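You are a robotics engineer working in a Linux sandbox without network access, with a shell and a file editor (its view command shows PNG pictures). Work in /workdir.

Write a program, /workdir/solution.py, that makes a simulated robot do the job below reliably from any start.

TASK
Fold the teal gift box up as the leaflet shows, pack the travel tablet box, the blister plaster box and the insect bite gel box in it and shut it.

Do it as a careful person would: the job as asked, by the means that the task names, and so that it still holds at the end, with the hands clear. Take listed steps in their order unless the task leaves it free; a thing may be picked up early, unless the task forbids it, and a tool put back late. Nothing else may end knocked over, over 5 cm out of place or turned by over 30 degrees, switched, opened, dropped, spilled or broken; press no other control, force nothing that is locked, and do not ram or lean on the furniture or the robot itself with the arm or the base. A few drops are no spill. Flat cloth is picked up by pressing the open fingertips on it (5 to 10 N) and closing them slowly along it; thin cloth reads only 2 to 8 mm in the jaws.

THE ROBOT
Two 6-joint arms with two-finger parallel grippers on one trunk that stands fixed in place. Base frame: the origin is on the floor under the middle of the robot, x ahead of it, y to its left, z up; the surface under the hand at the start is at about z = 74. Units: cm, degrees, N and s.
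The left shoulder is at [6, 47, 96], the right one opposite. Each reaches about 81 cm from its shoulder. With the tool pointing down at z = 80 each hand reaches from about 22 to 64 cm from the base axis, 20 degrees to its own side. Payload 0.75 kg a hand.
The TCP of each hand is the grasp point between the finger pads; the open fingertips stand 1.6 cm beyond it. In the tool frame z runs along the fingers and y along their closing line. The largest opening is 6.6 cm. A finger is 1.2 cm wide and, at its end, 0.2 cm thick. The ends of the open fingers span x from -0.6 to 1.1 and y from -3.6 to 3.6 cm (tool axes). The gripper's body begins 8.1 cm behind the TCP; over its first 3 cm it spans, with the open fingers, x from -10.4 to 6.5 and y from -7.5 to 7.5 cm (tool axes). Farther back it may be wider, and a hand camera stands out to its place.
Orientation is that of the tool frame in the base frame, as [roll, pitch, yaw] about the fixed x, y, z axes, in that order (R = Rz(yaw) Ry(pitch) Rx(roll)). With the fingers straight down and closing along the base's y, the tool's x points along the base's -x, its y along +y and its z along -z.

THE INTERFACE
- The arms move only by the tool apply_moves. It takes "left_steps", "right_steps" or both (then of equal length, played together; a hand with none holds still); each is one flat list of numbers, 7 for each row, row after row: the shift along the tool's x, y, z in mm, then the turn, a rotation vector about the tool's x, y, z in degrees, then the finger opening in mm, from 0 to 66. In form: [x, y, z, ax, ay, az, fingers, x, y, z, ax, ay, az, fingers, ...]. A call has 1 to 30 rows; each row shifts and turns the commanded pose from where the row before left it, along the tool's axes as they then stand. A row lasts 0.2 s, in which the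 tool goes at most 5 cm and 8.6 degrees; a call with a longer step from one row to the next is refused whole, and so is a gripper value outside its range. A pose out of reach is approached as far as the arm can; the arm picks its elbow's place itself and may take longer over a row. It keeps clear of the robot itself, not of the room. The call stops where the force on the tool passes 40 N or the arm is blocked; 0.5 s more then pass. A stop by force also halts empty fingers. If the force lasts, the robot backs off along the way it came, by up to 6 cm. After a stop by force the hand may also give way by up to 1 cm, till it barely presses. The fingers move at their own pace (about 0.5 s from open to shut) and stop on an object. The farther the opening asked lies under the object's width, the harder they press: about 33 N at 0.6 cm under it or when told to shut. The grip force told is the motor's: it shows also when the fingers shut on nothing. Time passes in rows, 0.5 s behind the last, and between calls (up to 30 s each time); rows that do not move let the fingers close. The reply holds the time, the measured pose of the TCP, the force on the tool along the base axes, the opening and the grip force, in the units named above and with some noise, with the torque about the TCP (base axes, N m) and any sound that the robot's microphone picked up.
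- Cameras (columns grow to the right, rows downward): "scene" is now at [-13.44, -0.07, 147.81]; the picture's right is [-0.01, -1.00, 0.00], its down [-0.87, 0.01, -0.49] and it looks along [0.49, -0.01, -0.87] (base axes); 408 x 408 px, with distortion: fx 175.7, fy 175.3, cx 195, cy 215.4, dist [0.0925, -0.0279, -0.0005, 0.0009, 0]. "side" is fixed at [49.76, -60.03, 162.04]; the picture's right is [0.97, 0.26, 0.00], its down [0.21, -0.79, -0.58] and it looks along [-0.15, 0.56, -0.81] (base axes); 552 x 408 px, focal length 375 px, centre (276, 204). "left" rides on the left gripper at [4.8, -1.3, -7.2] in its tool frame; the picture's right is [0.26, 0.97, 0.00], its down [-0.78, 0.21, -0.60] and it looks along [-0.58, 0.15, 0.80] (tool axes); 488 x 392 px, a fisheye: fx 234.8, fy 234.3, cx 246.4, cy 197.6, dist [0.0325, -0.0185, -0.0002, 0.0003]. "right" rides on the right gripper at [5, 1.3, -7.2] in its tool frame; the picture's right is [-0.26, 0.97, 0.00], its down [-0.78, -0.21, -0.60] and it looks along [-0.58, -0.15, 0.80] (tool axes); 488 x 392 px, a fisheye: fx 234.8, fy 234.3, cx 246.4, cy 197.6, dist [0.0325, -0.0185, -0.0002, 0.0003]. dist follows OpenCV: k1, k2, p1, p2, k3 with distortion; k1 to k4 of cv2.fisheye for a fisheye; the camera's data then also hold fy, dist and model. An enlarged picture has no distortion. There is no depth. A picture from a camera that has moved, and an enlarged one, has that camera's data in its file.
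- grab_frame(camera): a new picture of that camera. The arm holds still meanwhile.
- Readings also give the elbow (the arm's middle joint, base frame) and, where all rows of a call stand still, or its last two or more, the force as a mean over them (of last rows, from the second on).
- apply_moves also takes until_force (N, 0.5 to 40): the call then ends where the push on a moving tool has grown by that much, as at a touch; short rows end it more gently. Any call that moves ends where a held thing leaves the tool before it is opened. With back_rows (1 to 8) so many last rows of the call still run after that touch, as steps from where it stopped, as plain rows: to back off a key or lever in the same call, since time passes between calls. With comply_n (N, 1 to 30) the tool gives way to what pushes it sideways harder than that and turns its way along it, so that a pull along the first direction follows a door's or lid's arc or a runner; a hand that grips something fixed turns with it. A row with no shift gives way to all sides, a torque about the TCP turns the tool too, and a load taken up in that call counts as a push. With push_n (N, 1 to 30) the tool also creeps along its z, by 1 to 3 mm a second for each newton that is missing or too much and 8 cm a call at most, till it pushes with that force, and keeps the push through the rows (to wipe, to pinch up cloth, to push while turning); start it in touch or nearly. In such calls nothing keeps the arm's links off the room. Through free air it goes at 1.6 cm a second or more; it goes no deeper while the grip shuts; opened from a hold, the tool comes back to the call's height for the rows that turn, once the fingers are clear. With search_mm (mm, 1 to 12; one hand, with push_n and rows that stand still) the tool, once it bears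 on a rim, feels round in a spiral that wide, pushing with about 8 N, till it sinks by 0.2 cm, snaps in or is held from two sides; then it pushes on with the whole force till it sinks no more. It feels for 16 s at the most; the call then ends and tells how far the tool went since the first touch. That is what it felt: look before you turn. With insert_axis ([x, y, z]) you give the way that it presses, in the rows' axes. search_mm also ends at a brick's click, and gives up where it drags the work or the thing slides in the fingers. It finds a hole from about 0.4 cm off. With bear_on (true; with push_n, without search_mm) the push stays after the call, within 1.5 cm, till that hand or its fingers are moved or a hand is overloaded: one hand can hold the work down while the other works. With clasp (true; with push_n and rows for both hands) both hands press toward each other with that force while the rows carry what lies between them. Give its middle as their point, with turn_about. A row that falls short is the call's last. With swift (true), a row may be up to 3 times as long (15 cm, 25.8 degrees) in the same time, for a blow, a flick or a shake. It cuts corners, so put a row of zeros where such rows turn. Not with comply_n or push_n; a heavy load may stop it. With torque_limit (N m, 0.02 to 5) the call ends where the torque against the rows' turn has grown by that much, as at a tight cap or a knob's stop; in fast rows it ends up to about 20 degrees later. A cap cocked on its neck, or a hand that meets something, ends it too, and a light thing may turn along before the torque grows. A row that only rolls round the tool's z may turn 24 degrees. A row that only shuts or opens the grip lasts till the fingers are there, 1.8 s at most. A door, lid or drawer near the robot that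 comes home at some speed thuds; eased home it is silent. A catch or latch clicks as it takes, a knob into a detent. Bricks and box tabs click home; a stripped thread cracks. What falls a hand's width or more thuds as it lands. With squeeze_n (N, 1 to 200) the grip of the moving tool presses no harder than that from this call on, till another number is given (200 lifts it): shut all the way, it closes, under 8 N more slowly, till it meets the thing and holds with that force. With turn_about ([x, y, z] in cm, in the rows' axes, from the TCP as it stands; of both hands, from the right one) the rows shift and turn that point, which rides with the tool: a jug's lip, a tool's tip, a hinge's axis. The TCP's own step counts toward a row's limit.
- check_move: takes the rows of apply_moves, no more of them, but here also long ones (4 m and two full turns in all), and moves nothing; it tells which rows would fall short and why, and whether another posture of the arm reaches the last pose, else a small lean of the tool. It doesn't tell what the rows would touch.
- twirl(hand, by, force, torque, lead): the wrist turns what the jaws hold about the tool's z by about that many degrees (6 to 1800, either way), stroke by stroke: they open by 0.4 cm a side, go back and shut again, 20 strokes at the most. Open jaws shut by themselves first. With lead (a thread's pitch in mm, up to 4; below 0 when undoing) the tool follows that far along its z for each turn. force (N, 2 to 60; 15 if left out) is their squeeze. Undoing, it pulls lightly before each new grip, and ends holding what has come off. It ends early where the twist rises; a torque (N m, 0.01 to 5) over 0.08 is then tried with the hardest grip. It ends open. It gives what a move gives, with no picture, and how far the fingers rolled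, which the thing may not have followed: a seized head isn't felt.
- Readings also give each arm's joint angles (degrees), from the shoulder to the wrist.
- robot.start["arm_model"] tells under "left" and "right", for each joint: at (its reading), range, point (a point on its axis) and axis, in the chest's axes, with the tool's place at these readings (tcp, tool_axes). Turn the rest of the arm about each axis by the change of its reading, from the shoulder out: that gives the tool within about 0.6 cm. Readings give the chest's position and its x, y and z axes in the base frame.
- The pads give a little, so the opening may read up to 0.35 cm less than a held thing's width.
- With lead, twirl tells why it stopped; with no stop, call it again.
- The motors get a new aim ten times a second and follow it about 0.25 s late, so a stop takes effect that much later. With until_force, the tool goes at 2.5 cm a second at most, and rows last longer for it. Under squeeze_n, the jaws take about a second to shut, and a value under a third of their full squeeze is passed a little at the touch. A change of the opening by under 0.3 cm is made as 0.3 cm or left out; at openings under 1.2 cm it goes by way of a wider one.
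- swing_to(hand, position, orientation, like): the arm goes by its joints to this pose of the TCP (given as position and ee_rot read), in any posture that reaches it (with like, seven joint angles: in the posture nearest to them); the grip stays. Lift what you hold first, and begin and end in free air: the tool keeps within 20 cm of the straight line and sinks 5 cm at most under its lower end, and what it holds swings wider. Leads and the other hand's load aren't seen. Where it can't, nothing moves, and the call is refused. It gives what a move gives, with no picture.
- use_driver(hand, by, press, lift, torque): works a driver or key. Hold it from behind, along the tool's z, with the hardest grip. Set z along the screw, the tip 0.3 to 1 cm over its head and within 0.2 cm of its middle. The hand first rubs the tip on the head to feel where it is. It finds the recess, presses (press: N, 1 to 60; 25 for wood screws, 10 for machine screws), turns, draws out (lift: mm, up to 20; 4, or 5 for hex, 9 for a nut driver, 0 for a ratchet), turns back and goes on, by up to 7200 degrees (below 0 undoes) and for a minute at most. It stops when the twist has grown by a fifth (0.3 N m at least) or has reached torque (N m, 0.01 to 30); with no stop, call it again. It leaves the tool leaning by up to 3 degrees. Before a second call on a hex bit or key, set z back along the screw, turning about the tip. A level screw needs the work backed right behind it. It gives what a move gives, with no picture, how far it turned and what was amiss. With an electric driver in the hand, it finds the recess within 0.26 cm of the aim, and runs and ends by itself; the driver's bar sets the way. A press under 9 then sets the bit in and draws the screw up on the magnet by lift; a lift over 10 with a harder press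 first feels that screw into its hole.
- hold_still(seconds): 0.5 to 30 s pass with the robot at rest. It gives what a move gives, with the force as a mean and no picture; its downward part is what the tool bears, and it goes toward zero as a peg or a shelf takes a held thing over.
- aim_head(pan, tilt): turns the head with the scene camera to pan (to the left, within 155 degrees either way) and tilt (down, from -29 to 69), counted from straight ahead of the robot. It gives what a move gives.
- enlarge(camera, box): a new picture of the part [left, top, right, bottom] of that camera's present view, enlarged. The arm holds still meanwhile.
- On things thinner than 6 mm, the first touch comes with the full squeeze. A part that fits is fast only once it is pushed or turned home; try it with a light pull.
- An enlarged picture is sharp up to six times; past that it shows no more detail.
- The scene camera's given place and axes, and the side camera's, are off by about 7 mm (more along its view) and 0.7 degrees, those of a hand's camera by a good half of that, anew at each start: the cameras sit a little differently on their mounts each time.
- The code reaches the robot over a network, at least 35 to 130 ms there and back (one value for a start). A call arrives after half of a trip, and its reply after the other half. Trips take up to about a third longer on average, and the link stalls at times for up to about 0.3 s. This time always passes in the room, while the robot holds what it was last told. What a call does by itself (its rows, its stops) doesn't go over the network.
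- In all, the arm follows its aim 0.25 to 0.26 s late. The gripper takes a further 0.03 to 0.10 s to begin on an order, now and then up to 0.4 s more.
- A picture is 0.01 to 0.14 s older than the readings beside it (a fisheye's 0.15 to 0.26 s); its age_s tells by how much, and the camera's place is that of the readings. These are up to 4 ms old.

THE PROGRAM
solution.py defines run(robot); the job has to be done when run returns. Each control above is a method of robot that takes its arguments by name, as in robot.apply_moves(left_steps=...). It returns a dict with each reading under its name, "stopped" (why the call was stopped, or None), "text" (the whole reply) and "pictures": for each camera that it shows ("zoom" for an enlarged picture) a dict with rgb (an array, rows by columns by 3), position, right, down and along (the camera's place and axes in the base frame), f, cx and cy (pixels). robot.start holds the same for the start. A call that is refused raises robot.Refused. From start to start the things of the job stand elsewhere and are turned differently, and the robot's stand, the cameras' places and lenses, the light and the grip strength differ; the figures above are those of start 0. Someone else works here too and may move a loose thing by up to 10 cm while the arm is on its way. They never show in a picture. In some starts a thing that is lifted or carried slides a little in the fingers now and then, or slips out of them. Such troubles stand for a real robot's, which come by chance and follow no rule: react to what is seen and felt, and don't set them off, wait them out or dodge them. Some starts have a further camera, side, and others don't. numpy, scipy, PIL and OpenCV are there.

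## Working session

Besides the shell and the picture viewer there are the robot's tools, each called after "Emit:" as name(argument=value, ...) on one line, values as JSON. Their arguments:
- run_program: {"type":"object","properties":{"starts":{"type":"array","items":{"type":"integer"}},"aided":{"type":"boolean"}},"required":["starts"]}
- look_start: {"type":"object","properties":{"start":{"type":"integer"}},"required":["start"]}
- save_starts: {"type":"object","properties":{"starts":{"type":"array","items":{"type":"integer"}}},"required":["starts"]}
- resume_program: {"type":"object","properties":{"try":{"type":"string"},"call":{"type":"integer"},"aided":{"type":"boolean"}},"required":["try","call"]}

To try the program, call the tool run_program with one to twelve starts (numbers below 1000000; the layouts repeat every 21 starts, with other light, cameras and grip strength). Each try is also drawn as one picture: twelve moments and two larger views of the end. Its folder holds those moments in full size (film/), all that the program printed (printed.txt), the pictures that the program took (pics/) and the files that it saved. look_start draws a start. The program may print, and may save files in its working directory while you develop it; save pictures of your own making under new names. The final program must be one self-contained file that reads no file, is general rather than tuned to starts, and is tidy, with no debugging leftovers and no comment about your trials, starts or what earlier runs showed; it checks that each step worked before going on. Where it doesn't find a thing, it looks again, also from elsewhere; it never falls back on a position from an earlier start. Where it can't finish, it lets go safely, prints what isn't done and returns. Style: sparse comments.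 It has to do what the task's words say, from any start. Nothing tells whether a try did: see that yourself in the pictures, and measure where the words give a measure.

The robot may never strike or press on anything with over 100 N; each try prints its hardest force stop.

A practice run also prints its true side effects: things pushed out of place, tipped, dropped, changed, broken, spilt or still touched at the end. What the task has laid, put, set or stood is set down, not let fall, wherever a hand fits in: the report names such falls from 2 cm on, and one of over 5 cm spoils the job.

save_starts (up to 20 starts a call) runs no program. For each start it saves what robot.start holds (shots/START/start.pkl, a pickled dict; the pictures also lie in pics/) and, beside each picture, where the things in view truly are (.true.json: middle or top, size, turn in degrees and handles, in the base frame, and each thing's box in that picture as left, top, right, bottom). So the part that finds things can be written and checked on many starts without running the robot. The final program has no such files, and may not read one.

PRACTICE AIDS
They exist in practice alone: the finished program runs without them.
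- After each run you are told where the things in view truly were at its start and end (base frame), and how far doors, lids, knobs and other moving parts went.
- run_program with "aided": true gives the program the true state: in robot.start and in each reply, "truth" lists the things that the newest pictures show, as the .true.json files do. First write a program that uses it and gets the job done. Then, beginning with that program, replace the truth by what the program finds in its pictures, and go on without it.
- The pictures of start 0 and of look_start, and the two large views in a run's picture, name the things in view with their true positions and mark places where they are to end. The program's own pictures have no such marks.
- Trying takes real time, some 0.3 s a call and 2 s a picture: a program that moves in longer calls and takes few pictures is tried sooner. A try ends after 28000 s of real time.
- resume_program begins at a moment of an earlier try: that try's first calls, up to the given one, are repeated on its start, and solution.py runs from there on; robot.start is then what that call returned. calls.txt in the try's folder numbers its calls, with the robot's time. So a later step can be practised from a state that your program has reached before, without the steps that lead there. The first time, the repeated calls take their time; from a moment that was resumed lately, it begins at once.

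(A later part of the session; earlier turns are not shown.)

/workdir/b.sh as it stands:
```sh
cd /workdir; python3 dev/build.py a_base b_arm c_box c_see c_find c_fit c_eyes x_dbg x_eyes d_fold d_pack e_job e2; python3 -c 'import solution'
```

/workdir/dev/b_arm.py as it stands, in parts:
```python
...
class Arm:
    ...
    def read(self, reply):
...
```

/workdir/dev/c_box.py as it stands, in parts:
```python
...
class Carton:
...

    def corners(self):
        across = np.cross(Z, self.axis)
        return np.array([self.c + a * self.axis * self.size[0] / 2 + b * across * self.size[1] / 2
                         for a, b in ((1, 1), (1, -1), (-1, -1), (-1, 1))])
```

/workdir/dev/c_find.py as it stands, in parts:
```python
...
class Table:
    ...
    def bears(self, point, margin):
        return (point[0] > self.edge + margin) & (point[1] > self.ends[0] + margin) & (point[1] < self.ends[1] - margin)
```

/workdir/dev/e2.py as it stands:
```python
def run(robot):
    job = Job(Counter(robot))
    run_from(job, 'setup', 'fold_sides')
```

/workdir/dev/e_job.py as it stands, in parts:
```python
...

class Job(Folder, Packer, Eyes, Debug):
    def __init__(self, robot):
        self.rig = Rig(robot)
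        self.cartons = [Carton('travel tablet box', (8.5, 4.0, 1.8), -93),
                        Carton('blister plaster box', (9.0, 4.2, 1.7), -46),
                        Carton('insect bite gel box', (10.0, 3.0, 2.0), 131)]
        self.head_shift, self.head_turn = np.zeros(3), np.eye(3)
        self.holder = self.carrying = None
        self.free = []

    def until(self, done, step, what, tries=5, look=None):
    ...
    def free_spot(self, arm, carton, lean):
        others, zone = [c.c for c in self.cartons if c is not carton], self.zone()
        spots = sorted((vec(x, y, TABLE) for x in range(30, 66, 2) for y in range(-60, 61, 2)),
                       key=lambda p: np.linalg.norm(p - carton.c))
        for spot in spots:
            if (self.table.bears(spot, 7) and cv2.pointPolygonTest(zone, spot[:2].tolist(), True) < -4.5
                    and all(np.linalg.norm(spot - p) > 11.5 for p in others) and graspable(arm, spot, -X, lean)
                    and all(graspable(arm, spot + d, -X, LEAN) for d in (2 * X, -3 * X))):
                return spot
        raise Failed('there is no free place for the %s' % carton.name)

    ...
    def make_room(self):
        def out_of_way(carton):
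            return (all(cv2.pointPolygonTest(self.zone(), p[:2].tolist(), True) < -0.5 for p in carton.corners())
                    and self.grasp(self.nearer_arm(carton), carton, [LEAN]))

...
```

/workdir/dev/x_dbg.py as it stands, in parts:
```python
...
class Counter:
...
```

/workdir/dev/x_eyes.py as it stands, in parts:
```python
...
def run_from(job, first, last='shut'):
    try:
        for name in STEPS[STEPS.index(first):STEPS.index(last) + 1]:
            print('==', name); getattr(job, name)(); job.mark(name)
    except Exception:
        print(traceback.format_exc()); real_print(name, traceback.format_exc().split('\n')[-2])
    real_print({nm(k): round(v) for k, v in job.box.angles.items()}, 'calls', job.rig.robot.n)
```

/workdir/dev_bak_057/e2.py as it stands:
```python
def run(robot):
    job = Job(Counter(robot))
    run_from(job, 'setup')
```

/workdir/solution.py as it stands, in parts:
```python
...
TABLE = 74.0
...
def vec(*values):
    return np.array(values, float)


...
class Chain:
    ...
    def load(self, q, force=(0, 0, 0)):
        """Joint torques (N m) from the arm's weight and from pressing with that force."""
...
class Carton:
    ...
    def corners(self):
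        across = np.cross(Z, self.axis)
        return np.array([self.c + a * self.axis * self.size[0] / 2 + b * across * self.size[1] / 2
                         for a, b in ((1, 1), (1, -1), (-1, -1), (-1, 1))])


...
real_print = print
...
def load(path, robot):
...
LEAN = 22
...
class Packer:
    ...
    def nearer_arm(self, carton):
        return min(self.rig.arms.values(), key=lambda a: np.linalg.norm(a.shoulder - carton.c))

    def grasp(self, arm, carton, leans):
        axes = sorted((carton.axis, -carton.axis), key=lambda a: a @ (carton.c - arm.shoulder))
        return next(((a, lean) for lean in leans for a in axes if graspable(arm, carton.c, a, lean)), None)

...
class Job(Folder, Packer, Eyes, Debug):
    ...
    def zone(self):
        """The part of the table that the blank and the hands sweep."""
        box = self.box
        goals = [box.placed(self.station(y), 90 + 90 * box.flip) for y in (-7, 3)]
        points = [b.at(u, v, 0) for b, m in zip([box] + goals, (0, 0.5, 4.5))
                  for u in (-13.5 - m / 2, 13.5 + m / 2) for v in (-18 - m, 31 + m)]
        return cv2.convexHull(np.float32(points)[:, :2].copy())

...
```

```bash
cd /workdir; cat dev/c_see.py dev/c_find.py dev/c_fit.py
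```

```text
# ---------------------------------------------------------------- cameras

class View:
    """A picture with its camera's pose."""

    def __init__(self, picture):
        self.pic = picture
        self.rgb = picture['rgb'].astype(np.float32)
        u, _, v = np.linalg.svd(np.column_stack([picture['right'], picture['down'], picture['along']]))
        self.p, self.R = np.array(picture['position'], float), u @ v

    def project(self, points, p=None, R=None):
        pic = self.pic
        x, y, z = ((points - (self.p if p is None else p)) @ (self.R if R is None else R)).T
        k = pic.get('dist')
        if pic.get('model') == 'fisheye':
            r = np.hypot(x, y) + 1e-9
            t = np.minimum(np.arctan2(r, z), 1.45)
            s = t * (1 + t * t * (k[0] + t * t * (k[1] + t * t * (k[2] + t * t * k[3])))) / r
            u, v = x * s, y * s
        else:
            u, v = x / np.maximum(z, 0.1), y / np.maximum(z, 0.1)
            if k is not None:
                r2 = np.minimum(u * u + v * v, 3.0)
                s = 1 + r2 * (k[0] + r2 * (k[1] + r2 * k[4]))
                u, v = (u * s + 2 * k[2] * u * v + k[3] * (r2 + 2 * u * u),
                        v * s + k[2] * (r2 + 2 * v * v) + 2 * k[3] * u * v)
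        return np.stack([pic['cx'] - 0.5 + pic['f'] * u, pic['cy'] - 0.5 + pic.get('fy', pic['f']) * v], -1)

    def sample(self, image, points):
        uv = self.project(points.reshape(-1, 3)).astype(np.float32).reshape(points.shape[:-1] + (2,))
        return cv2.remap(image, uv[..., 0], uv[..., 1], cv2.INTER_LINEAR)


RIM = [[(0, -17.65), (4.55, -17.65)], [(4.7, -17.92), (6.5, -17.92)], [(6.65, -17.63), (8.15, -17.63), (8.35, -13.15)],
       [(8.9, -13.15), (12.2, -13.15), (13.22, -11.2), (13.22, -7.3)], [(13.45, -7.3), (13.45, 7.3)],
       [(13.3, 7.3), (13.3, 10.8), (12.25, 12.7), (8.9, 12.7)],
       [(11.0, 15.1), (12.3, 17.4), (12.3, 24.4), (8.4, 25.9)], [(7.8, 26.9), (6.6, 30.7), (0, 30.7)]]


def flat_rim():
    points, normals = [], []
    for line in RIM:
        for a, b in zip(np.array(line, float), np.array(line[1:], float)):
            length, d = np.linalg.norm(b - a), unit(b - a)
            for t in np.linspace(0.3, length - 0.3, int(length / 0.5)):
                for s in (1, -1):
                    points.append([s * (a[0] + d[0] * t), a[1] + d[1] * t, 0.15])
                    normals.append([s * d[1], -d[0], 0])
    return np.array(points), np.array(normals)


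def fit_flat(view, box, reach, spread):
    """The camera pose that lays the blank's rim on its teal edges, and that pose's information matrix."""
    points, normals = flat_rim()
    points, normals, rgb = points @ box.A.T + box.c, normals @ box.A.T, view.rgb
    total = rgb.sum(2) + 1
    teal = cv2.GaussianBlur((rgb[..., 1] - rgb[..., 0]) / 255, (0, 0), 0.7)
    inner = (((rgb[..., 1] - rgb[..., 0]) / total > 0.08) & (total > 100)).astype(np.float32)
    outer = ((rgb[..., 0] >= rgb[..., 1] * 0.93) & (total > 270)).astype(np.float32)
    p, R = view.p.copy(), view.R.copy()
    prior = np.diag(np.repeat(spread, 3) ** -2.0)
    for span in [s for s in (45, 30, 30, 20, 12, 8, 5, 3, 3) if s <= reach]:
        uv = view.project(points, p, R)
        along = unit(view.project(points + 0.05 * np.cross(Z, normals), p, R) - uv + 1e-9)
        n = view.project(points + 0.05 * normals, p, R) - uv
        n = unit(n - along * (n * along).sum(1)[:, None] + 1e-9)
        s = np.arange(-span - 3, span + 3.01, 0.5)
        line = uv[:, None] + n[:, None] * s[None, :, None]
        T, I, O = (map_coordinates(a, [line[..., 1], line[..., 0]], order=1) for a in (teal, inner, outer))
        drop = T[:, 5:-7] - T[:, 7:-5]
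        score = drop * (I[:, :-12] > 0.9) * (O[:, 12:] > 0.9)
        i, k = np.arange(len(uv)), np.clip(score.argmax(1), 1, score.shape[1] - 2)
        a, b, c = drop[i, k - 1], drop[i, k], drop[i, k + 1]
        ok = (score[i, k] > 0.015) & (b >= a) & (b >= c) & (unit(points - p) @ R[:, 2] > 0.2)
        if ok.sum() < 40:
            return None
        seen = (uv + n * (s[6:-6][k] + 0.25 * (a - c) / np.minimum(a - 2 * b + c, -1e-6))[:, None])[ok]
        sigma = max(span / 5, 0.5)
        for _ in range(3):
            def miss(x):
                return ((view.project(points[ok], p + x[:3], rot(x[3:]) @ R) - seen) * n[ok]).sum(1)
            r = miss(np.zeros(6))
            J = np.array([(miss(0.01 * e) - r) / 0.01 for e in np.eye(6)]).T
            w = 1 / (sigma ** 2 + r ** 2)
            info = J.T @ (J * w[:, None])
            x = -np.linalg.solve(info + prior, J.T @ (w * r) + prior @ np.r_[p - view.p, rotvec(R @ view.R.T)])
            p, R = p + x[:3], rot(x[3:]) @ R
    if np.median(np.abs(r)) > 0.7:
        return None
    return p, R, info


def camera_in_tool(view, reading):
    return reading[1].T @ (view.p - reading[0]), reading[1].T @ view.R


def fingertip_rays(view, reading, width):
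    """Camera-frame rays to the outer corner of each fingertip, with that corner's place in the tool frame."""
    p, R = reading
    found = []
    for side in (-1, 1):
        corner = vec(1.03, side * (width / 2 + 0.12), 1.6)
        x, y = np.meshgrid(np.arange(-1.5, 2.8, 0.02), corner[1] + np.arange(-1.5, 1.5, 0.02))
        grey = view.sample(view.rgb.max(2), np.stack([x, y, np.full_like(x, 1.6)], -1) @ R.T + p)
        dark, bright = np.percentile(grey, 8), np.percentile(grey[:, -40:], 5)
        if bright < 1.8 * dark:
            continue
        _, labels, stats, _ = cv2.connectedComponentsWithStats((grey < (dark + bright) / 2).astype(np.uint8))
        finger = labels == 1 + stats[1:, 4].argmax()
        end = finger & (x > x[finger].max() - 0.05)
        seen = vec(x[finger].max(), y[end].mean(), 1.6)
        if np.linalg.norm(seen - corner) < 1.3:
            found.append((unit(view.R.T @ (R @ seen + p - view.p)), corner))
    return found


ARM_SPREAD = vec(1, 1, 1, 3, 2, 3, 0.4, 0.4, 0.4, 0.3, 0.3, 0.15, 0.15, 0.1, 0.4, 0.4, 0.4, 0.4, 0.4, 0.4)


def calibrate(shots, tips, centre):
    """Fits both arms' errors to camera poses found from the blank; returns the shift and turn that its place needs."""
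    floor = np.diag(vec(0.08, 0.08, 0.08, 0.3, 0.3, 0.3) ** 2)
    weights = {arm: [np.linalg.cholesky(np.linalg.inv(4 * np.linalg.inv(info + 1e-3 * np.eye(6)) + floor)).T
                     for *_, info in found] for arm, found in shots.items()}
    spread = np.r_[ARM_SPREAD, ARM_SPREAD, 1.2, 1.2, 0.8]

    def residuals(errors):
        shift, turn, out = vec(*errors[40:42], 0), rot(Z * errors[42]), [errors / spread]
        for arm, x in zip(shots, (errors[:20], errors[20:40])):
            chain, mount = Chain(arm.shoulder, x[:14]), rot(x[17:])
            for weight, (q, (cp, cR), p, R, _) in zip(weights[arm], shots[arm]):
                tp, tR = chain.pose(q)
                out.append(weight @ np.r_[tp + tR @ (cp + x[14:17]) - centre - shift - turn @ (p - centre),
                                          rotvec(tR @ mount @ cR @ (turn @ R).T)])
            out += [(unit(corner - cp - x[14:17]) - mount @ cR @ ray) / 0.004 for ray, corner, (cp, cR) in tips[arm]]
        return np.concatenate(out)

    errors = least_squares(residuals, np.zeros(43), loss='soft_l1', f_scale=2, x_scale=spread, max_nfev=25).x
    for arm, x in zip(shots, (errors[:20], errors[20:40])):
        arm.true, arm.mount = Chain(arm.shoulder, x[:14]), x[14:]
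        arm.aim = arm.pose()
    return vec(*errors[40:42], 0), errors[42]
# ---------------------------------------------------------------- finding things on the table

def grid(xs, ys, z=TABLE):
    x, y = np.meshgrid(xs, ys, indexing='ij')
    return np.stack([x, y, np.full_like(x, z)], -1)


def is_teal(rgb):
    total = rgb.sum(-1) + 1
    return ((rgb[..., 1] - rgb[..., 0]) / total > 0.08) & (total > 90)


def largest(mask):
    count, labels, stats, _ = cv2.connectedComponentsWithStats(mask.astype(np.uint8))
    return labels == 1 + stats[1:, 4].argmax() if count > 1 else mask


class Table:
    """The table's colour, its near edge and the bare part of its top."""
    STEP = 0.5

    def __init__(self, view):
        self.xs, self.ys = np.arange(15, 85, self.STEP), np.arange(-80, 80, self.STEP)
        points = grid(self.xs, self.ys)
        top = view.sample(view.rgb, points)
        middle = (np.abs(points[..., 0] - 48) < 11) & (np.abs(points[..., 1]) < 45)
        self.colour = np.median(top[middle & ~is_teal(top) & (top.sum(-1) > 0.6 * np.percentile(top[middle].sum(-1), 80))], 0)
        ratio = np.log((top + 3) / (self.colour + 3))
        shade = ratio.mean(-1)
        bare = (np.abs(ratio - shade[..., None]).max(-1) < 0.07) & (shade > -0.22)
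        covered = cv2.dilate(is_teal(top).astype(np.uint8), np.ones((3, 3))) & (np.abs(points[..., 1]) < 45)
        self.top = largest(cv2.morphologyEx(bare | covered, cv2.MORPH_OPEN, np.ones((5, 5))))
        columns = self.top[:, np.abs(self.ys) < 40]
        self.edge = float(np.median(self.xs[columns.argmax(0)][columns.any(0)]))
        rows = self.top[(self.xs > self.edge + 3) & (self.xs < self.edge + 15)]
        self.ends = np.median(self.ys[rows.argmax(1)]), np.median(self.ys[::-1][rows[:, ::-1].argmax(1)])

    def bears(self, point, margin):
        return (point[0] > self.edge + margin) & (point[1] > self.ends[0] + margin) & (point[1] < self.ends[1] - margin)
# ---------------------------------------------------------------- fitting the box to a picture

class Mesh:
    """The blank's faces and short pieces of its cut edges."""

    def __init__(self):
        corners, owner, self.faces, cuts, normals, self.cut_owner = [], [], [], [], [], []
        for i, (_, _, outline, uncut) in enumerate(PANELS.values()):
            line = np.array([(u, v, 0) for u, v in outline], float)
            for z in (-CARD / 2, CARD / 2):
                self.faces.append(slice(len(corners), len(corners) + len(line)))
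                corners += list(line + Z * z)
                owner += [i] * len(line)
            for k, (a, b) in enumerate(zip(line, line[1:])):
                out = unit(np.cross(b - a, Z))
                stops = np.linspace(a, b, int(np.linalg.norm(b - a) / 1.6) + 2)
                for p, q in zip(stops, stops[1:]) if k not in uncut else ():
                    cuts.append([p - Z * CARD / 2, q - Z * CARD / 2, q + Z * CARD / 2, p + Z * CARD / 2])
                    normals.append(out * np.sign(out @ (a - line.mean(0))))
                    self.cut_owner.append(i)
        self.first_cut, self.normals = len(corners), np.array(normals)
        self.points = np.vstack([corners, np.reshape(cuts, (-1, 3))])
        self.owner = np.r_[owner, np.repeat(self.cut_owner, 4)]
        self.bounds = np.array([(np.min(p[2], 0), np.max(p[2], 0)) for p in PANELS.values()])

    def place(self, box):
        R, p = (np.array(a) for a in zip(*box.frames().values()))
        return np.einsum('nij,nj->ni', R[self.owner], self.points) + p[self.owner], R, p

    def visible(self, box, eye):
        """Which pieces of cut edge face the eye with no panel in between."""
        points, R, p = self.place(box)
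        middles = points[self.first_cut:].reshape(-1, 4, 3).mean(1)
        facing = (np.einsum('nij,nj->ni', R[self.cut_owner], self.normals) * (eye - middles)).sum(1) > 0
        start = np.einsum('pji,pnj->pni', R, middles - p[:, None])
        way = np.einsum('pji,nj->pni', R, unit(eye - middles))
        gap = -start[..., 2] / (way[..., 2] + 1e-9)
        hit = (start + gap[..., None] * way)[..., :2]
        inside = ((hit > self.bounds[:, None, 0]) & (hit < self.bounds[:, None, 1])).all(-1)
        return facing & ~(inside & (gap > 0.05)).any(0)


MESH = Mesh()
SCANS = ([[{('side', s): a} for a in range(0, 115, 7)] for s in (-1, 1)]
         + [[{'front': a, 'top': b * share, 'inner': b * (1 - share)} for a in range(0, 91, 15)
             for b in range(0, 181, 20) for share in (0.1, 0.45)]]
         + [[{'back': a, 'lid': b} for a in range(0, 91, 10) for b in range(0, 91, 10)]]
         + [[{('ear', s, e): a} for a in range(-60, 121, 10)] for s in (-1, 1) for e in (-1, 1)]
         + [[{h: a} for a in range(-10, 121, 10)] for h in ('flap', ('wing', -1), ('wing', 1))])


def tealness(rgb):
    return (rgb[..., 1] - rgb[..., 0]) / (rgb.sum(-1) + 30)


class Silhouette:
    """Compares the teal in a picture with a drawing of the box; what the dark arms cover is left out."""

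    def __init__(self, view, table):
        self.view = view
        teal = np.clip((tealness(view.rgb) - tealness(table.colour)) / 0.12, 0, 1)
        dark = ((view.rgb.max(2) < 0.47 * table.colour.max()) & (teal < 0.5)).astype(np.uint8)
        dark = cv2.dilate(cv2.morphologyEx(dark, cv2.MORPH_OPEN, np.ones((4, 4))), np.ones((5, 5)))
        self.clear = 1 - dark.astype(np.float32)
        self.teal = teal.astype(np.float32)
        self.bare = chroma(view.rgb, table.colour)[1] < 0.08

    def draw(self, box, visible=None):
        if visible is None:
            visible = MESH.visible(box, self.view.p)
        uv = np.int32((self.view.project(MESH.place(box)[0]).clip(-2000, 2000) * 2 + 0.5) * 16)
        height, width = self.teal.shape
        image = np.zeros((2 * height, 2 * width), np.uint8)
        for face in MESH.faces:
            cv2.fillPoly(image, [uv[face]], 255, shift=4)
        cv2.fillPoly(image, uv[MESH.first_cut:].reshape(-1, 4, 2)[visible], 40, shift=4)
        return cv2.resize(image, (width, height), interpolation=cv2.INTER_AREA).astype(np.float32) / 255

    def miss(self, box, blur, visible=None):
        error = (self.draw(box, visible) - self.teal) * self.clear
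        shrink = max(1, int(blur))
        error = cv2.resize(error, None, fx=1 / shrink, fy=1 / shrink, interpolation=cv2.INTER_AREA)
        return cv2.GaussianBlur(error, (0, 0), blur / shrink).ravel() * shrink

    def cost(self, box, prior, blur=1.0):
        return float(np.sum(self.miss(box, blur) ** 2) + np.sum(self.strain(box, prior) ** 2))

    def strain(self, box, prior):
        return np.array([0.5 * np.sqrt(abs(box.angles[h] - prior.angles[h]) + 1) for h in HINGES])

    def refine(self, box, prior, free, blurs):
        """Gauss-Newton over the pose and the free creases."""
        def made(x):
            return Box(x[:2], x[2], box.angles | dict(zip(free, x[3:])))

        x, x0 = (vec(*b.c[:2], b.yaw, *[b.angles[h] for h in free]) for b in (box, prior))
        for blur in blurs:
            steps = vec(0.1, 0.1, 0.3, *[1.5] * len(free)) * max(1, blur / 1.5)
            visible = MESH.visible(made(x), self.view.p)
            miss = self.miss(made(x), blur, visible)
            J = np.array([(self.miss(made(x + s), blur, visible) - miss) / s.sum() for s in np.diag(steps)])
            weight = np.r_[0, 0, 0, 0.125 / (np.abs(x - x0)[3:] + 1)]
            H, g = J @ J.T + np.diag(weight), J @ miss + weight * (x - x0)
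            move = -np.linalg.solve(H + np.diag(0.02 * np.diag(H) + 0.02 / steps ** 2), g)
            x = min((x + k * move for k in (0, 0.5, 1, 2, 4)), key=lambda y: self.cost(made(y), prior, blur))
        return made(x)

    def fit(self, prior, free):
        """Scans the free creases from the base outward and refines everything together, by turns."""
        box = prior
        for blurs in ((8, 5, 3, 3), (3, 2, 2, 1, 1)):
            for scan in SCANS:
                if set(scan[0]) <= set(free):
                    box = min([box] + [box.bent(angles) for angles in scan], key=lambda b: self.cost(b, prior, 2))
            box = self.refine(box, prior, free, blurs)
        return box

    def fault(self, box):
        """How much teal the drawing misses and how much bare table it covers, as a share of the teal that it covers."""
        drawn = self.draw(box) > 0.5
        near = cv2.dilate(drawn.astype(np.uint8), np.ones((25, 25))) > 0
        wrong = ((self.teal > 0.9) & near & ~drawn) | (self.bare & drawn)
        wrong = cv2.morphologyEx((wrong * self.clear).astype(np.uint8), cv2.MORPH_OPEN, np.ones((3, 3)))
        return (wrong.sum() + 1) / ((self.teal * self.clear)[drawn].sum() + 1)

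    def search(self, box, yaws):
        """Where on the table a box of that shape covers the teal best."""
        xs, ys, near = np.arange(-15, 110, 0.5), np.arange(-95, 95, 0.5), np.arange(-38, 38, 0.5)
        points = grid(xs, ys)
        evidence = self.view.sample((2 * self.teal - 1) * self.clear, points) * (points[..., 0] < 80)
        found = []
        for yaw in yaws:
            shape = self.view.sample(self.draw(box.placed(box.c, yaw)), grid(box.c[0] + near, box.c[1] + near))
            _, score, _, (j, i) = cv2.minMaxLoc(cv2.matchTemplate(evidence, shape, cv2.TM_CCORR))
            found.append((score, xs[i] + 38, ys[j] + 38, yaw))
        _, x, y, yaw = max(found)
        return box.placed((x, y), yaw)


def chroma(rgb, table):
    """Hue, saturation and brightness against the table's colour."""
    ratio = np.log((rgb + 8) / (table + 8))
    a, b = ratio[..., 0] - ratio[..., 1], ratio[..., 2] - ratio[..., 1]
    return atan2(b, a), np.hypot(a, b), ratio.max(-1)


def fit_carton(view, carton, around, reach, table, colour=None):
    """Sets the carton to where its outline covers its own colour and no bare table or card; tells if it is there."""
    step, top = 0.1 if reach < 30 else 0.3, TABLE + carton.size[2]
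    points = grid(*(c + np.arange(-reach, reach, step) for c in around[:2]), top)
    rgb = view.sample(view.rgb, points)
    lit = (rgb.max(-1) > 0.5 * np.percentile(rgb.max(-1), 90)) & ~is_teal(rgb)
    if not lit.any():
        return False
    hue, saturation, light = chroma(rgb, np.median(rgb[lit], 0) if colour is None else colour)
    own = (np.abs(wrap(hue - carton.hue)) < 24) & (saturation > 0.11) & (saturation < 1.5) & (light > -0.55)
    own &= table.bears(np.moveaxis(points, -1, 0), 0.5) & (points[..., 0] < 78) & ~is_teal(rgb)
    size, area = int(0.9 / step), carton.size[0] * carton.size[1] / step ** 2
    strength = cv2.blur(saturation * own * (light > -0.15), (3 * size, 3 * size))
    own &= saturation > 0.55 * strength.max()
    other = ~own & (light > -0.55) & ((saturation < 0.1) | (hue < 0) | ((hue > 155) & (saturation > 0.5)))
    labels = cv2.connectedComponents(cv2.morphologyEx(own.astype(np.uint8), cv2.MORPH_CLOSE, np.ones((size, size))))[1]
    blob = (labels == labels.flat[(strength * own).argmax()]) & (labels > 0)
    if strength.max() < 0.1 or not 0.25 * area < blob.sum() < 3 * area:
        return False
    evidence = (own & blob).astype(np.float32) - other
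    (y, x), sides, turn = cv2.minAreaRect(cv2.findNonZero(blob.astype(np.uint8)))

    def place(p):
        carton.c, carton.axis = vec(p[0], p[1], TABLE), rot(Z * p[2]) @ X

    def cost(p):
        place(p)
        corners = carton.corners()[:, :2]
        feet = view.p[:2] + (corners - view.p[:2]) * (view.p[2] - top) / (view.p[2] - TABLE)
        outline = np.int32((np.vstack([corners, feet]) - points[0, 0, :2])[:, ::-1] / step * 16)
        mask = cv2.fillConvexPoly(np.zeros(own.shape, np.uint8), cv2.convexHull(outline), 1, shift=4)
        return -evidence[mask > 0].sum()

    start = vec(*(points[0, 0, :2] + step * vec(x, y)), 90 * (sides[0] > sides[1]) - turn)
    place(minimize(cost, start, method='Nelder-Mead', options=dict(
        initial_simplex=start + np.vstack([0 * Z, np.diag([0.7, 0.7, 8])]), xatol=0.03, fatol=1, maxfev=150)).x)
    return True
```

```bash
cd /workdir; cat runs/058_start0/log.txt | head -40; cat runs/058_start10/log.txt | head -30; ls runs/058_start0; cat dev/harness.py
```

```text
== setup
look1  ERR[-1.5 -0.9 0.0] mv[-0.3 -0.6 2.3] fault 0.013
look2  ERR[-1.4 -0.9 0.2] fault 0.012
look3  ERR[-1.4 -0.9 0.2] fault 0.012
cal [ 1.86 -0.03  0.  ] 0.09 [6, 6] [11, 12] [-0.35 -0.01  1.6 ] [ 0.29 -0.49 -0.42] edge 25.0 (np.float64(-64.5), np.float64(64.0))
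look4  
CHECKPOINT setup call 39
== make_room
picked w=3.91 g=9.3  F=[ 0 -1  4] e=[ 0.07 -0.04 -0.05]
put       F=[-8  3  6] e=[ 0.06 -0.06 -0.04]
picked w=3.89 g=9.7  F=[ 4 -1  2] e=[-0.15 -0.01  0.07]
put       F=[ 7 -2  6] e=[ 0.01 -0.03  0.03]
picked w=3.89 g=9.2  F=[12 -4  0] e=[-0.08  0.07  0.03]
put       F=[ 6 -1  6] e=[-0.    0.03 -0.05]
picked w=3.91 g=8.7  F=[-5  2  1] e=[-0.11  0.08 -0.  ]
put       F=[ 7 -2  7] e=[-0.05 -0.08  0.1 ]
picked w=3.91 g=8.0  F=[ 5 -1  0] e=[ 0.04 -0.03 -0.11]
put       F=[-10   4   5] e=[ 0.09  0.05 -0.13]
Traceback (most recent call last):
  File "solution.py", line 1056, in run_from
    print('==', name); getattr(job, name)(); job.mark(name)
                       ~~~~~~~~~~~~~~~~~~^^
  File "solution.py", line 1682, in make_room
    self.until(lambda: out_of_way(carton), lambda: self.set_aside(carton), 'moving the %s aside' % carton.name,
    ~~~~~~~~~~^^^^^^^^^^^^^^^^^^^^^^^^^^^^^^^^^^^^^^^^^^^^^^^^^^^^^^^^^^^^^^^^^^^^^^^^^^^^^^^^^^^^^^^^^^^^^^^^^
  File "solution.py", line 1590, in until
    raise Failed(what)
<run_path>.Failed: moving the travel tablet box aside

== setup
look1  ERR[0.7 -1.0 0.2] mv[-0.3 -0.1 1.1] 
look2  ERR[0.7 -0.9 -0.0] 
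look3  ERR[0.7 -0.9 -0.0] 
cal [-0.9  -0.54  0.  ] 0.09 [6, 6] [12, 12] [-1.3  -0.29  0.66] [-0.18  0.16  0.07] edge 25.0 (np.float64(-68.5), np.float64(59.5))
look4  ERR[-0.3 -0.4 -0.1] 
CHECKPOINT setup call 39
== make_room
picked w=3.89 g=9.2  box[-0.3 -0.3 -0.2] F=[ 3 -2  9] e=[-0.05 -0.14  0.14]
put       box[-0.3 -0.4 -0.1] F=[-9  1 11] e=[-0.25 -0.02  0.32]
picked w=4.08 g=8.8  box[-0.3 -0.3 -0.3] F=[2 0 5] e=[-0.08  0.05 -0.01]
put       box[-0.3 -0.4 -0.2] F=[-10   3   4] e=[-0.19 -0.08  0.29]
picked w=4.1 g=7.8  box[-0.3 -0.4 -0.2] F=[-11   4   3] e=[-0.16  0.    0.05]
put       box[-0.3 -0.4 -0.2] F=[-10   4   4] e=[-0.04 -0.04  0.33]
picked w=4.08 g=9.4  box[-0.3 -0.4 -0.2] F=[-11   4   3] e=[-0.06 -0.02  0.23]
put       box[-0.3 -0.4 -0.2] F=[-6  2  4] e=[ 0.02 -0.11  0.26]
picked w=4.08 g=8.7  box[-0.3 -0.4 -0.2] F=[-4  1  3] e=[-0.01  0.02  0.1 ]
put       box[-0.3 -0.4 -0.2] F=[-17   6   5] e=[0.06 0.02 0.09]
picked w=4.08 g=9.1  box[-0.3 -0.4 -0.2] F=[19 -8 -4] e=[-0.07 -0.02  0.04]
put       box[-0.3 -0.4 -0.2] F=[-14   5   4] e=[0.07 0.01 0.04]
Traceback (most recent call last):
  File "solution.py", line 1056, in run_from
    print('==', name); getattr(job, name)(); job.mark(name)
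                       ~~~~~~~~~~~~~~~~~~^^
  File "solution.py", line 1682, in make_room
    self.until(lambda: out_of_way(carton), lambda: self.set_aside(carton), 'moving the %s aside' % carton.name,
    ~~~~~~~~~~^^^^^^^^^^^^^^^^^^^^^^^^^^^^^^^^^^^^^^^^^^^^^^^^^^^^^^^^^^^^^^^^^^^^^^^^^^^^^^^^^^^^^^^^^^^^^^^^^
  File "solution.py", line 1590, in until
calls.txt
film
film.png
log.txt
look01.pkl
look02.pkl
look03.pkl
look04.pkl
pics
printed.txt
setup.pkl
solution.py
"""Kinematic dry run: reach margins and clearances."""
import pickle, sys
from scipy.spatial import cKDTree
exec(''.join(open(f'/workdir/dev/{p}.py').read() + '\n' for p in ('a_base', 'b_arm', 'c_box', 'c_see', 'd_fold')))
np.set_printoptions(precision=1, suppress=True, linewidth=200)
START = pickle.load(open('/workdir/shots/0/start.pkl', 'rb'))
def slab(x, y, z, d=0.9):
    g = [np.linspace(a, b, max(2, int(abs(b - a) / d) + 1)) for a, b in (x, y, z)]
    P = np.stack(np.meshgrid(*g, indexing='ij'), -1); m = np.ones(P.shape[:3], bool); m[1:-1, 1:-1, 1:-1] = False
    return P[m]
def body(name):
    s = 1 if name == 'right' else -1
    return np.vstack([slab((-2, 2.5), (-7.5, 7.5), (-11, -8.1)), slab((3.8, 6.5), (s * 1.3 - 2.3, s * 1.3 + 2.3), (-10, -6.5)), slab((-11.3, -6), (-2.2, 2.2), (-14, -9)),
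                      slab((-6, 3), (-2.5, 2.5), (-22, -11), 1.3)])
def fingers(w):
    P = []
    for d in np.arange(0, 9.7, 0.5):
        for s in (1, -1):
            x0, x1 = max(0.05 - 0.39 * d, -2.3), min(1.03 + 0.21 * d, 2.3)
            for x in np.linspace(x0, x1, 4):
                for y in (0.07 + 0.12 * d, 0.17 + 0.49 * min(d, 4.7)): P.append((x, s * (w / 2 + y), 1.6 - d))
    return np.array(P)
BODY = {n: body(n) for n in ('left', 'right')}
def cloud(arm, pose, q):
    o = pose.tip - pose.R @ TIP; P = arm.true.links(q)[3]
    fore = np.array([P[2] + t * (P[4] - P[2]) + d for t in np.linspace(0, 1, 16) for d in np.vstack([np.eye(3), -np.eye(3)]) * 3])
    return fingers(pose.width) @ pose.R.T + o, np.vstack([BODY[arm.name] @ pose.R.T + o, fore])
class DryRig(Rig):
    def __init__(s):
        s.arms = {n: Arm(n, START) for n in ('left', 'right')}; s.log = []; s.rows = 0
    def play(s, queue, options): s.rows += len(next(iter(queue.values()))) + 3
    def settle(s, *a, **k): pass
    def move(s, paths, step=2.0, learn=False, **o):
        at = {a: a.aim for a in s.arms.values()}; q = {a: a.q for a in at}
        Rig.move(s, paths, step, False, **o)
        for goals in zip(*paths.values()):
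            start = dict(at)
            for t in (0.34, 0.67, 1):
                for a, g in zip(paths, goals):
                    at[a] = start[a].blend(g, t); q[a] = a.solve(at[a], q[a])
                s.log.append((dict(at), dict(q), list(paths)))
        for a in paths: a.q = q[a]; a.width = 9
class Dry(Folder):
    def __init__(s, c, yaw):
        s.rig = DryRig(); s.box = Box(c, yaw); s.edge = 30; s.card = np.zeros((1, 3))
        s.front, s.back = (s.rig.arms['left'], s.rig.arms['right'])[::s.box.flip]
        for a in s.rig.arms.values():
            a.aim = a.park = Pose(vec(36, 33 * np.sign(a.shoulder[1]), 93), tool_frame(-Z, -X), 6.6); a.q = a.solve(a.aim)
    def note(s, *a): pass
    def report(s, tag):
        log, s.rig.log = s.rig.log, []; out = f'{tag:12s} {s.rig.rows * 0.2:4.0f}s'; s.rig.rows = 0
        gap, low, card, fing = 99, 99, 99, 99; T = cKDTree(s.card)
        for at, q, moving in log:
            C = {a: cloud(a, at[a], q[a]) for a in at}; A, B = (np.vstack(c) for c in C.values())
            gap = min(gap, cKDTree(A).query(B, distance_upper_bound=12)[0].min())
            for a in moving:
                low = min(low, C[a][1][:, 2].min() - TABLE); card = min(card, T.query(C[a][1])[0].min()); fing = min(fing, T.query(C[a][0])[0].min())
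        for a in s.rig.arms.values():
            Q = np.array([q[a] for _, q, m in log if a in m])
            if len(Q): out += f' | {a.name[0]} q2<{Q[:, 1].max():.0f} q4[{Q[:, 3].min():.0f},{Q[:, 3].max():.0f}] q5[{Q[:, 4].min():.0f},{Q[:, 4].max():.0f}] q6[{Q[:, 5].min():.0f},{Q[:, 5].max():.0f}]'
        print(out, f'| hands {gap:.1f} low {low:.1f} body-card {card:.1f} finger-card {fing:.1f}')
    def attempt(s, tag, f, *a, **k):
        try: f(*a, **k)
        except Failed as e: print('   FAILED', tag, e)
        s.report(tag)
    def walls(s, *slabs):
        s.card = np.vstack([slab(*x, d=0.5) for x in slabs]) @ s.box.A.T + s.box.c
```

```bash
cd /workdir; cat dev/off.py dev/lib.py; cat runs/058_start0/printed.txt | head -40; python3 - <<'E'
import sys,pickle
sys.path.insert(0,'.')
from solution import *
class R: 
    start=pickle.load(open('shots/0/start.pkl','rb')); Refused=Exception
for run,c in (('058_start0',(61.8,28.1)),('058_start10',(64.1,27.8))):
    job=load(run+'/setup',R())
    real_print(job.box.c,job.box.yaw,job.zone().reshape(-1,2))
    k=job.cartons[0]; k.c=vec(*c,TABLE); k.axis=-X
    real_print([cv2.pointPolygonTest(job.zone(), p[:2].tolist(), True) for p in k.corners()], job.grasp(job.nearer_arm(k),k,[LEAN]))
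E
```

```text
import pickle, sys
src = ''.join(open(f'/workdir/dev/{p}.py').read() + '\n' for p in ('a_base', 'b_arm', 'c_see'))
exec(src)
np.set_printoptions(precision=1, suppress=True, linewidth=200)
START = pickle.load(open('/workdir/shots/0/start.pkl', 'rb'))
L, R_ = Arm('left', START), Arm('right', START)
import pickle, sys, glob, json, os
def src(*parts): return ''.join(open(f'/workdir/dev/{p}.py').read() + '\n' for p in parts)
make_room <run_path>.Failed: moving the travel tablet box aside
{'FW': 0, 'WT': 0, 'IW': 0, 'BW': 0, 'LID': 0, 'FL': 0, 's-': 0, 'e--': 0, 'e-+': 0, 'w-': 0, 's+': 0, 'e+-': 0, 'e++': 0, 'w+': 0, 'T': 0} calls 135
[38.75  0.9  74.  ] 152.32102587522658 [[ 59.07  10.56]
 [ 57.75  25.5 ]
 [ 26.25  25.5 ]
 [ 12.4  -20.29]
 [ 28.25 -38.5 ]
 [ 55.75 -38.5 ]
 [ 57.75 -32.5 ]]
[-0.6000003814697266, -4.600000381469727, -9.489470700134472, -8.320606665150697] (array([-1., -0., -0.]), 22)
[ 47.71 -16.67  74.  ] 356.4371397497422 [[ 63.11  13.43]
 [ 57.75  32.5 ]
 [ 55.75  38.5 ]
 [ 28.25  38.5 ]
 [ 26.25  32.5 ]
 [ 26.25 -25.5 ]
 [ 33.12 -33.8 ]
 [ 60.07 -35.48]]
[-0.2078818653755338, -1.2906929140020182, -9.473328096350725, -8.390517047724241] (array([-1., -0., -0.]), 22)
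```

View /workdir/runs/058_start0/film.png

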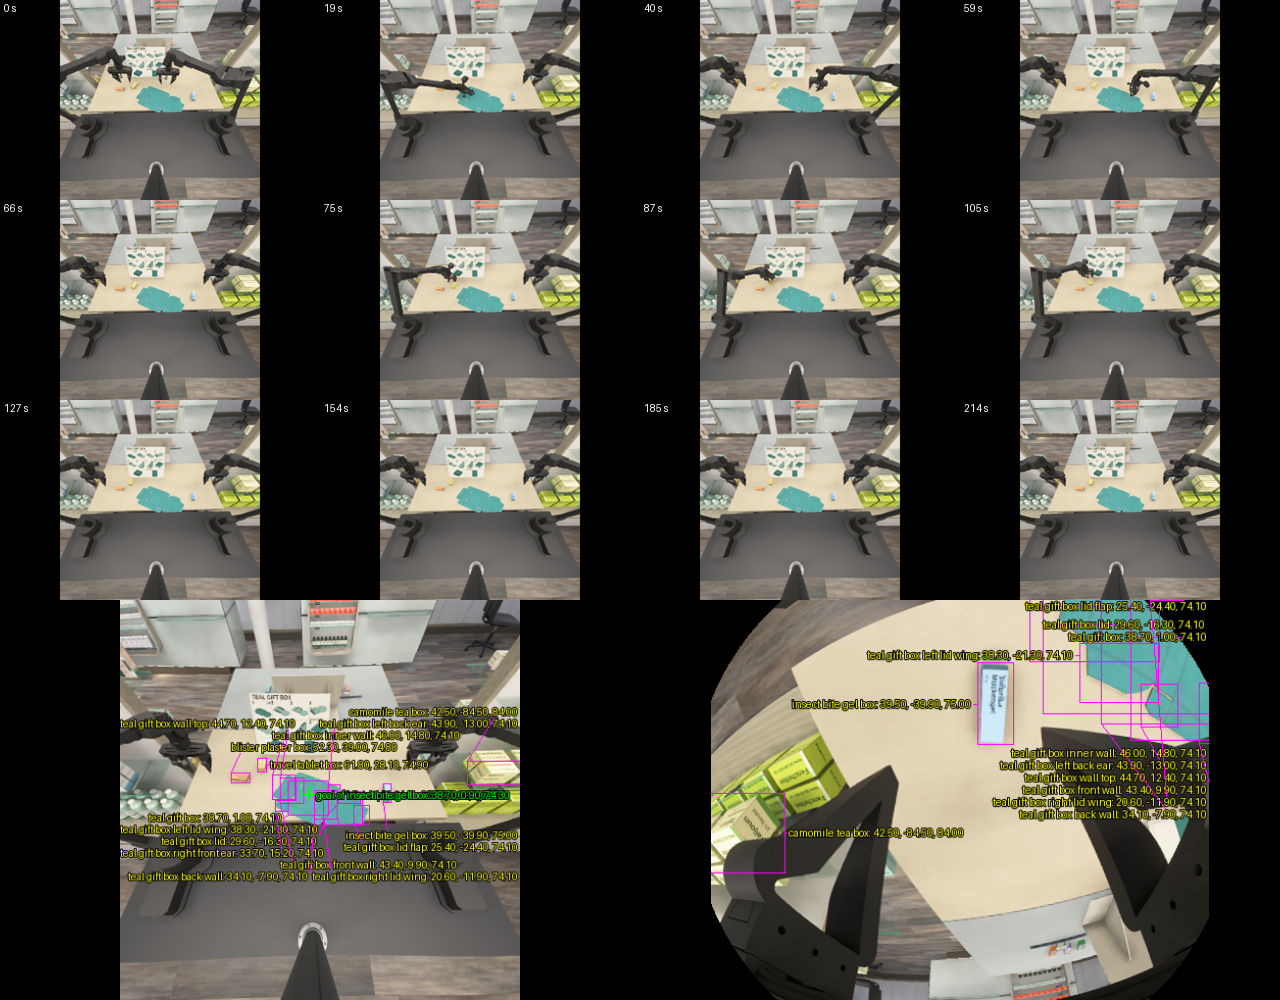

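```bash
cd /workdir; python3 - <<'E'
import re
p='dev/e_job.py'; s=open(p).read()
s=s.replace('''        for spot in spots:
            if (self.table.bears(spot, 7) and cv2.pointPolygonTest(zone, spot[:2].tolist(), True) < -4.5
''','''        for spot in spots:
            if (self.table.bears(spot, 7) and beyond(zone, carton.corners(spot, X)) > 2
''')
s=s.replace('''            return (all(cv2.pointPolygonTest(self.zone(), p[:2].tolist(), True) < -0.5 for p in carton.corners())
                    and self.grasp(self.nearer_arm(carton), carton, [LEAN]))''','''            return beyond(self.zone(), carton.corners()) > 0.5 and self.grasp(self.nearer_arm(carton), carton, [LEAN])''')
s=s.replace('''

class Job(''','''

def beyond(outline, points):
    return min(-cv2.pointPolygonTest(outline, p[:2].tolist(), True) for p in points)


class Job(''')
open(p,'w').write(s)
p='dev/c_box.py'; s=open(p).read()
s=s.replace('''    def corners(self):
        across = np.cross(Z, self.axis)
        return np.array([self.c + a * self.axis * self.size[0] / 2 + b * across * self.size[1] / 2
''','''    def corners(self, centre=None, axis=None):
        if centre is None:
            centre, axis = self.c, self.axis
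        return np.array([centre + a * axis * self.size[0] / 2 + b * np.cross(Z, axis) * self.size[1] / 2
''')
open(p,'w').write(s)
open('dev/e2.py','w').write('''def run(robot):
    job = Job(Counter(robot))
    run_from(job, 'setup', 'fold_front')
''')
E
sh b.sh
```

```text
(no output)
```

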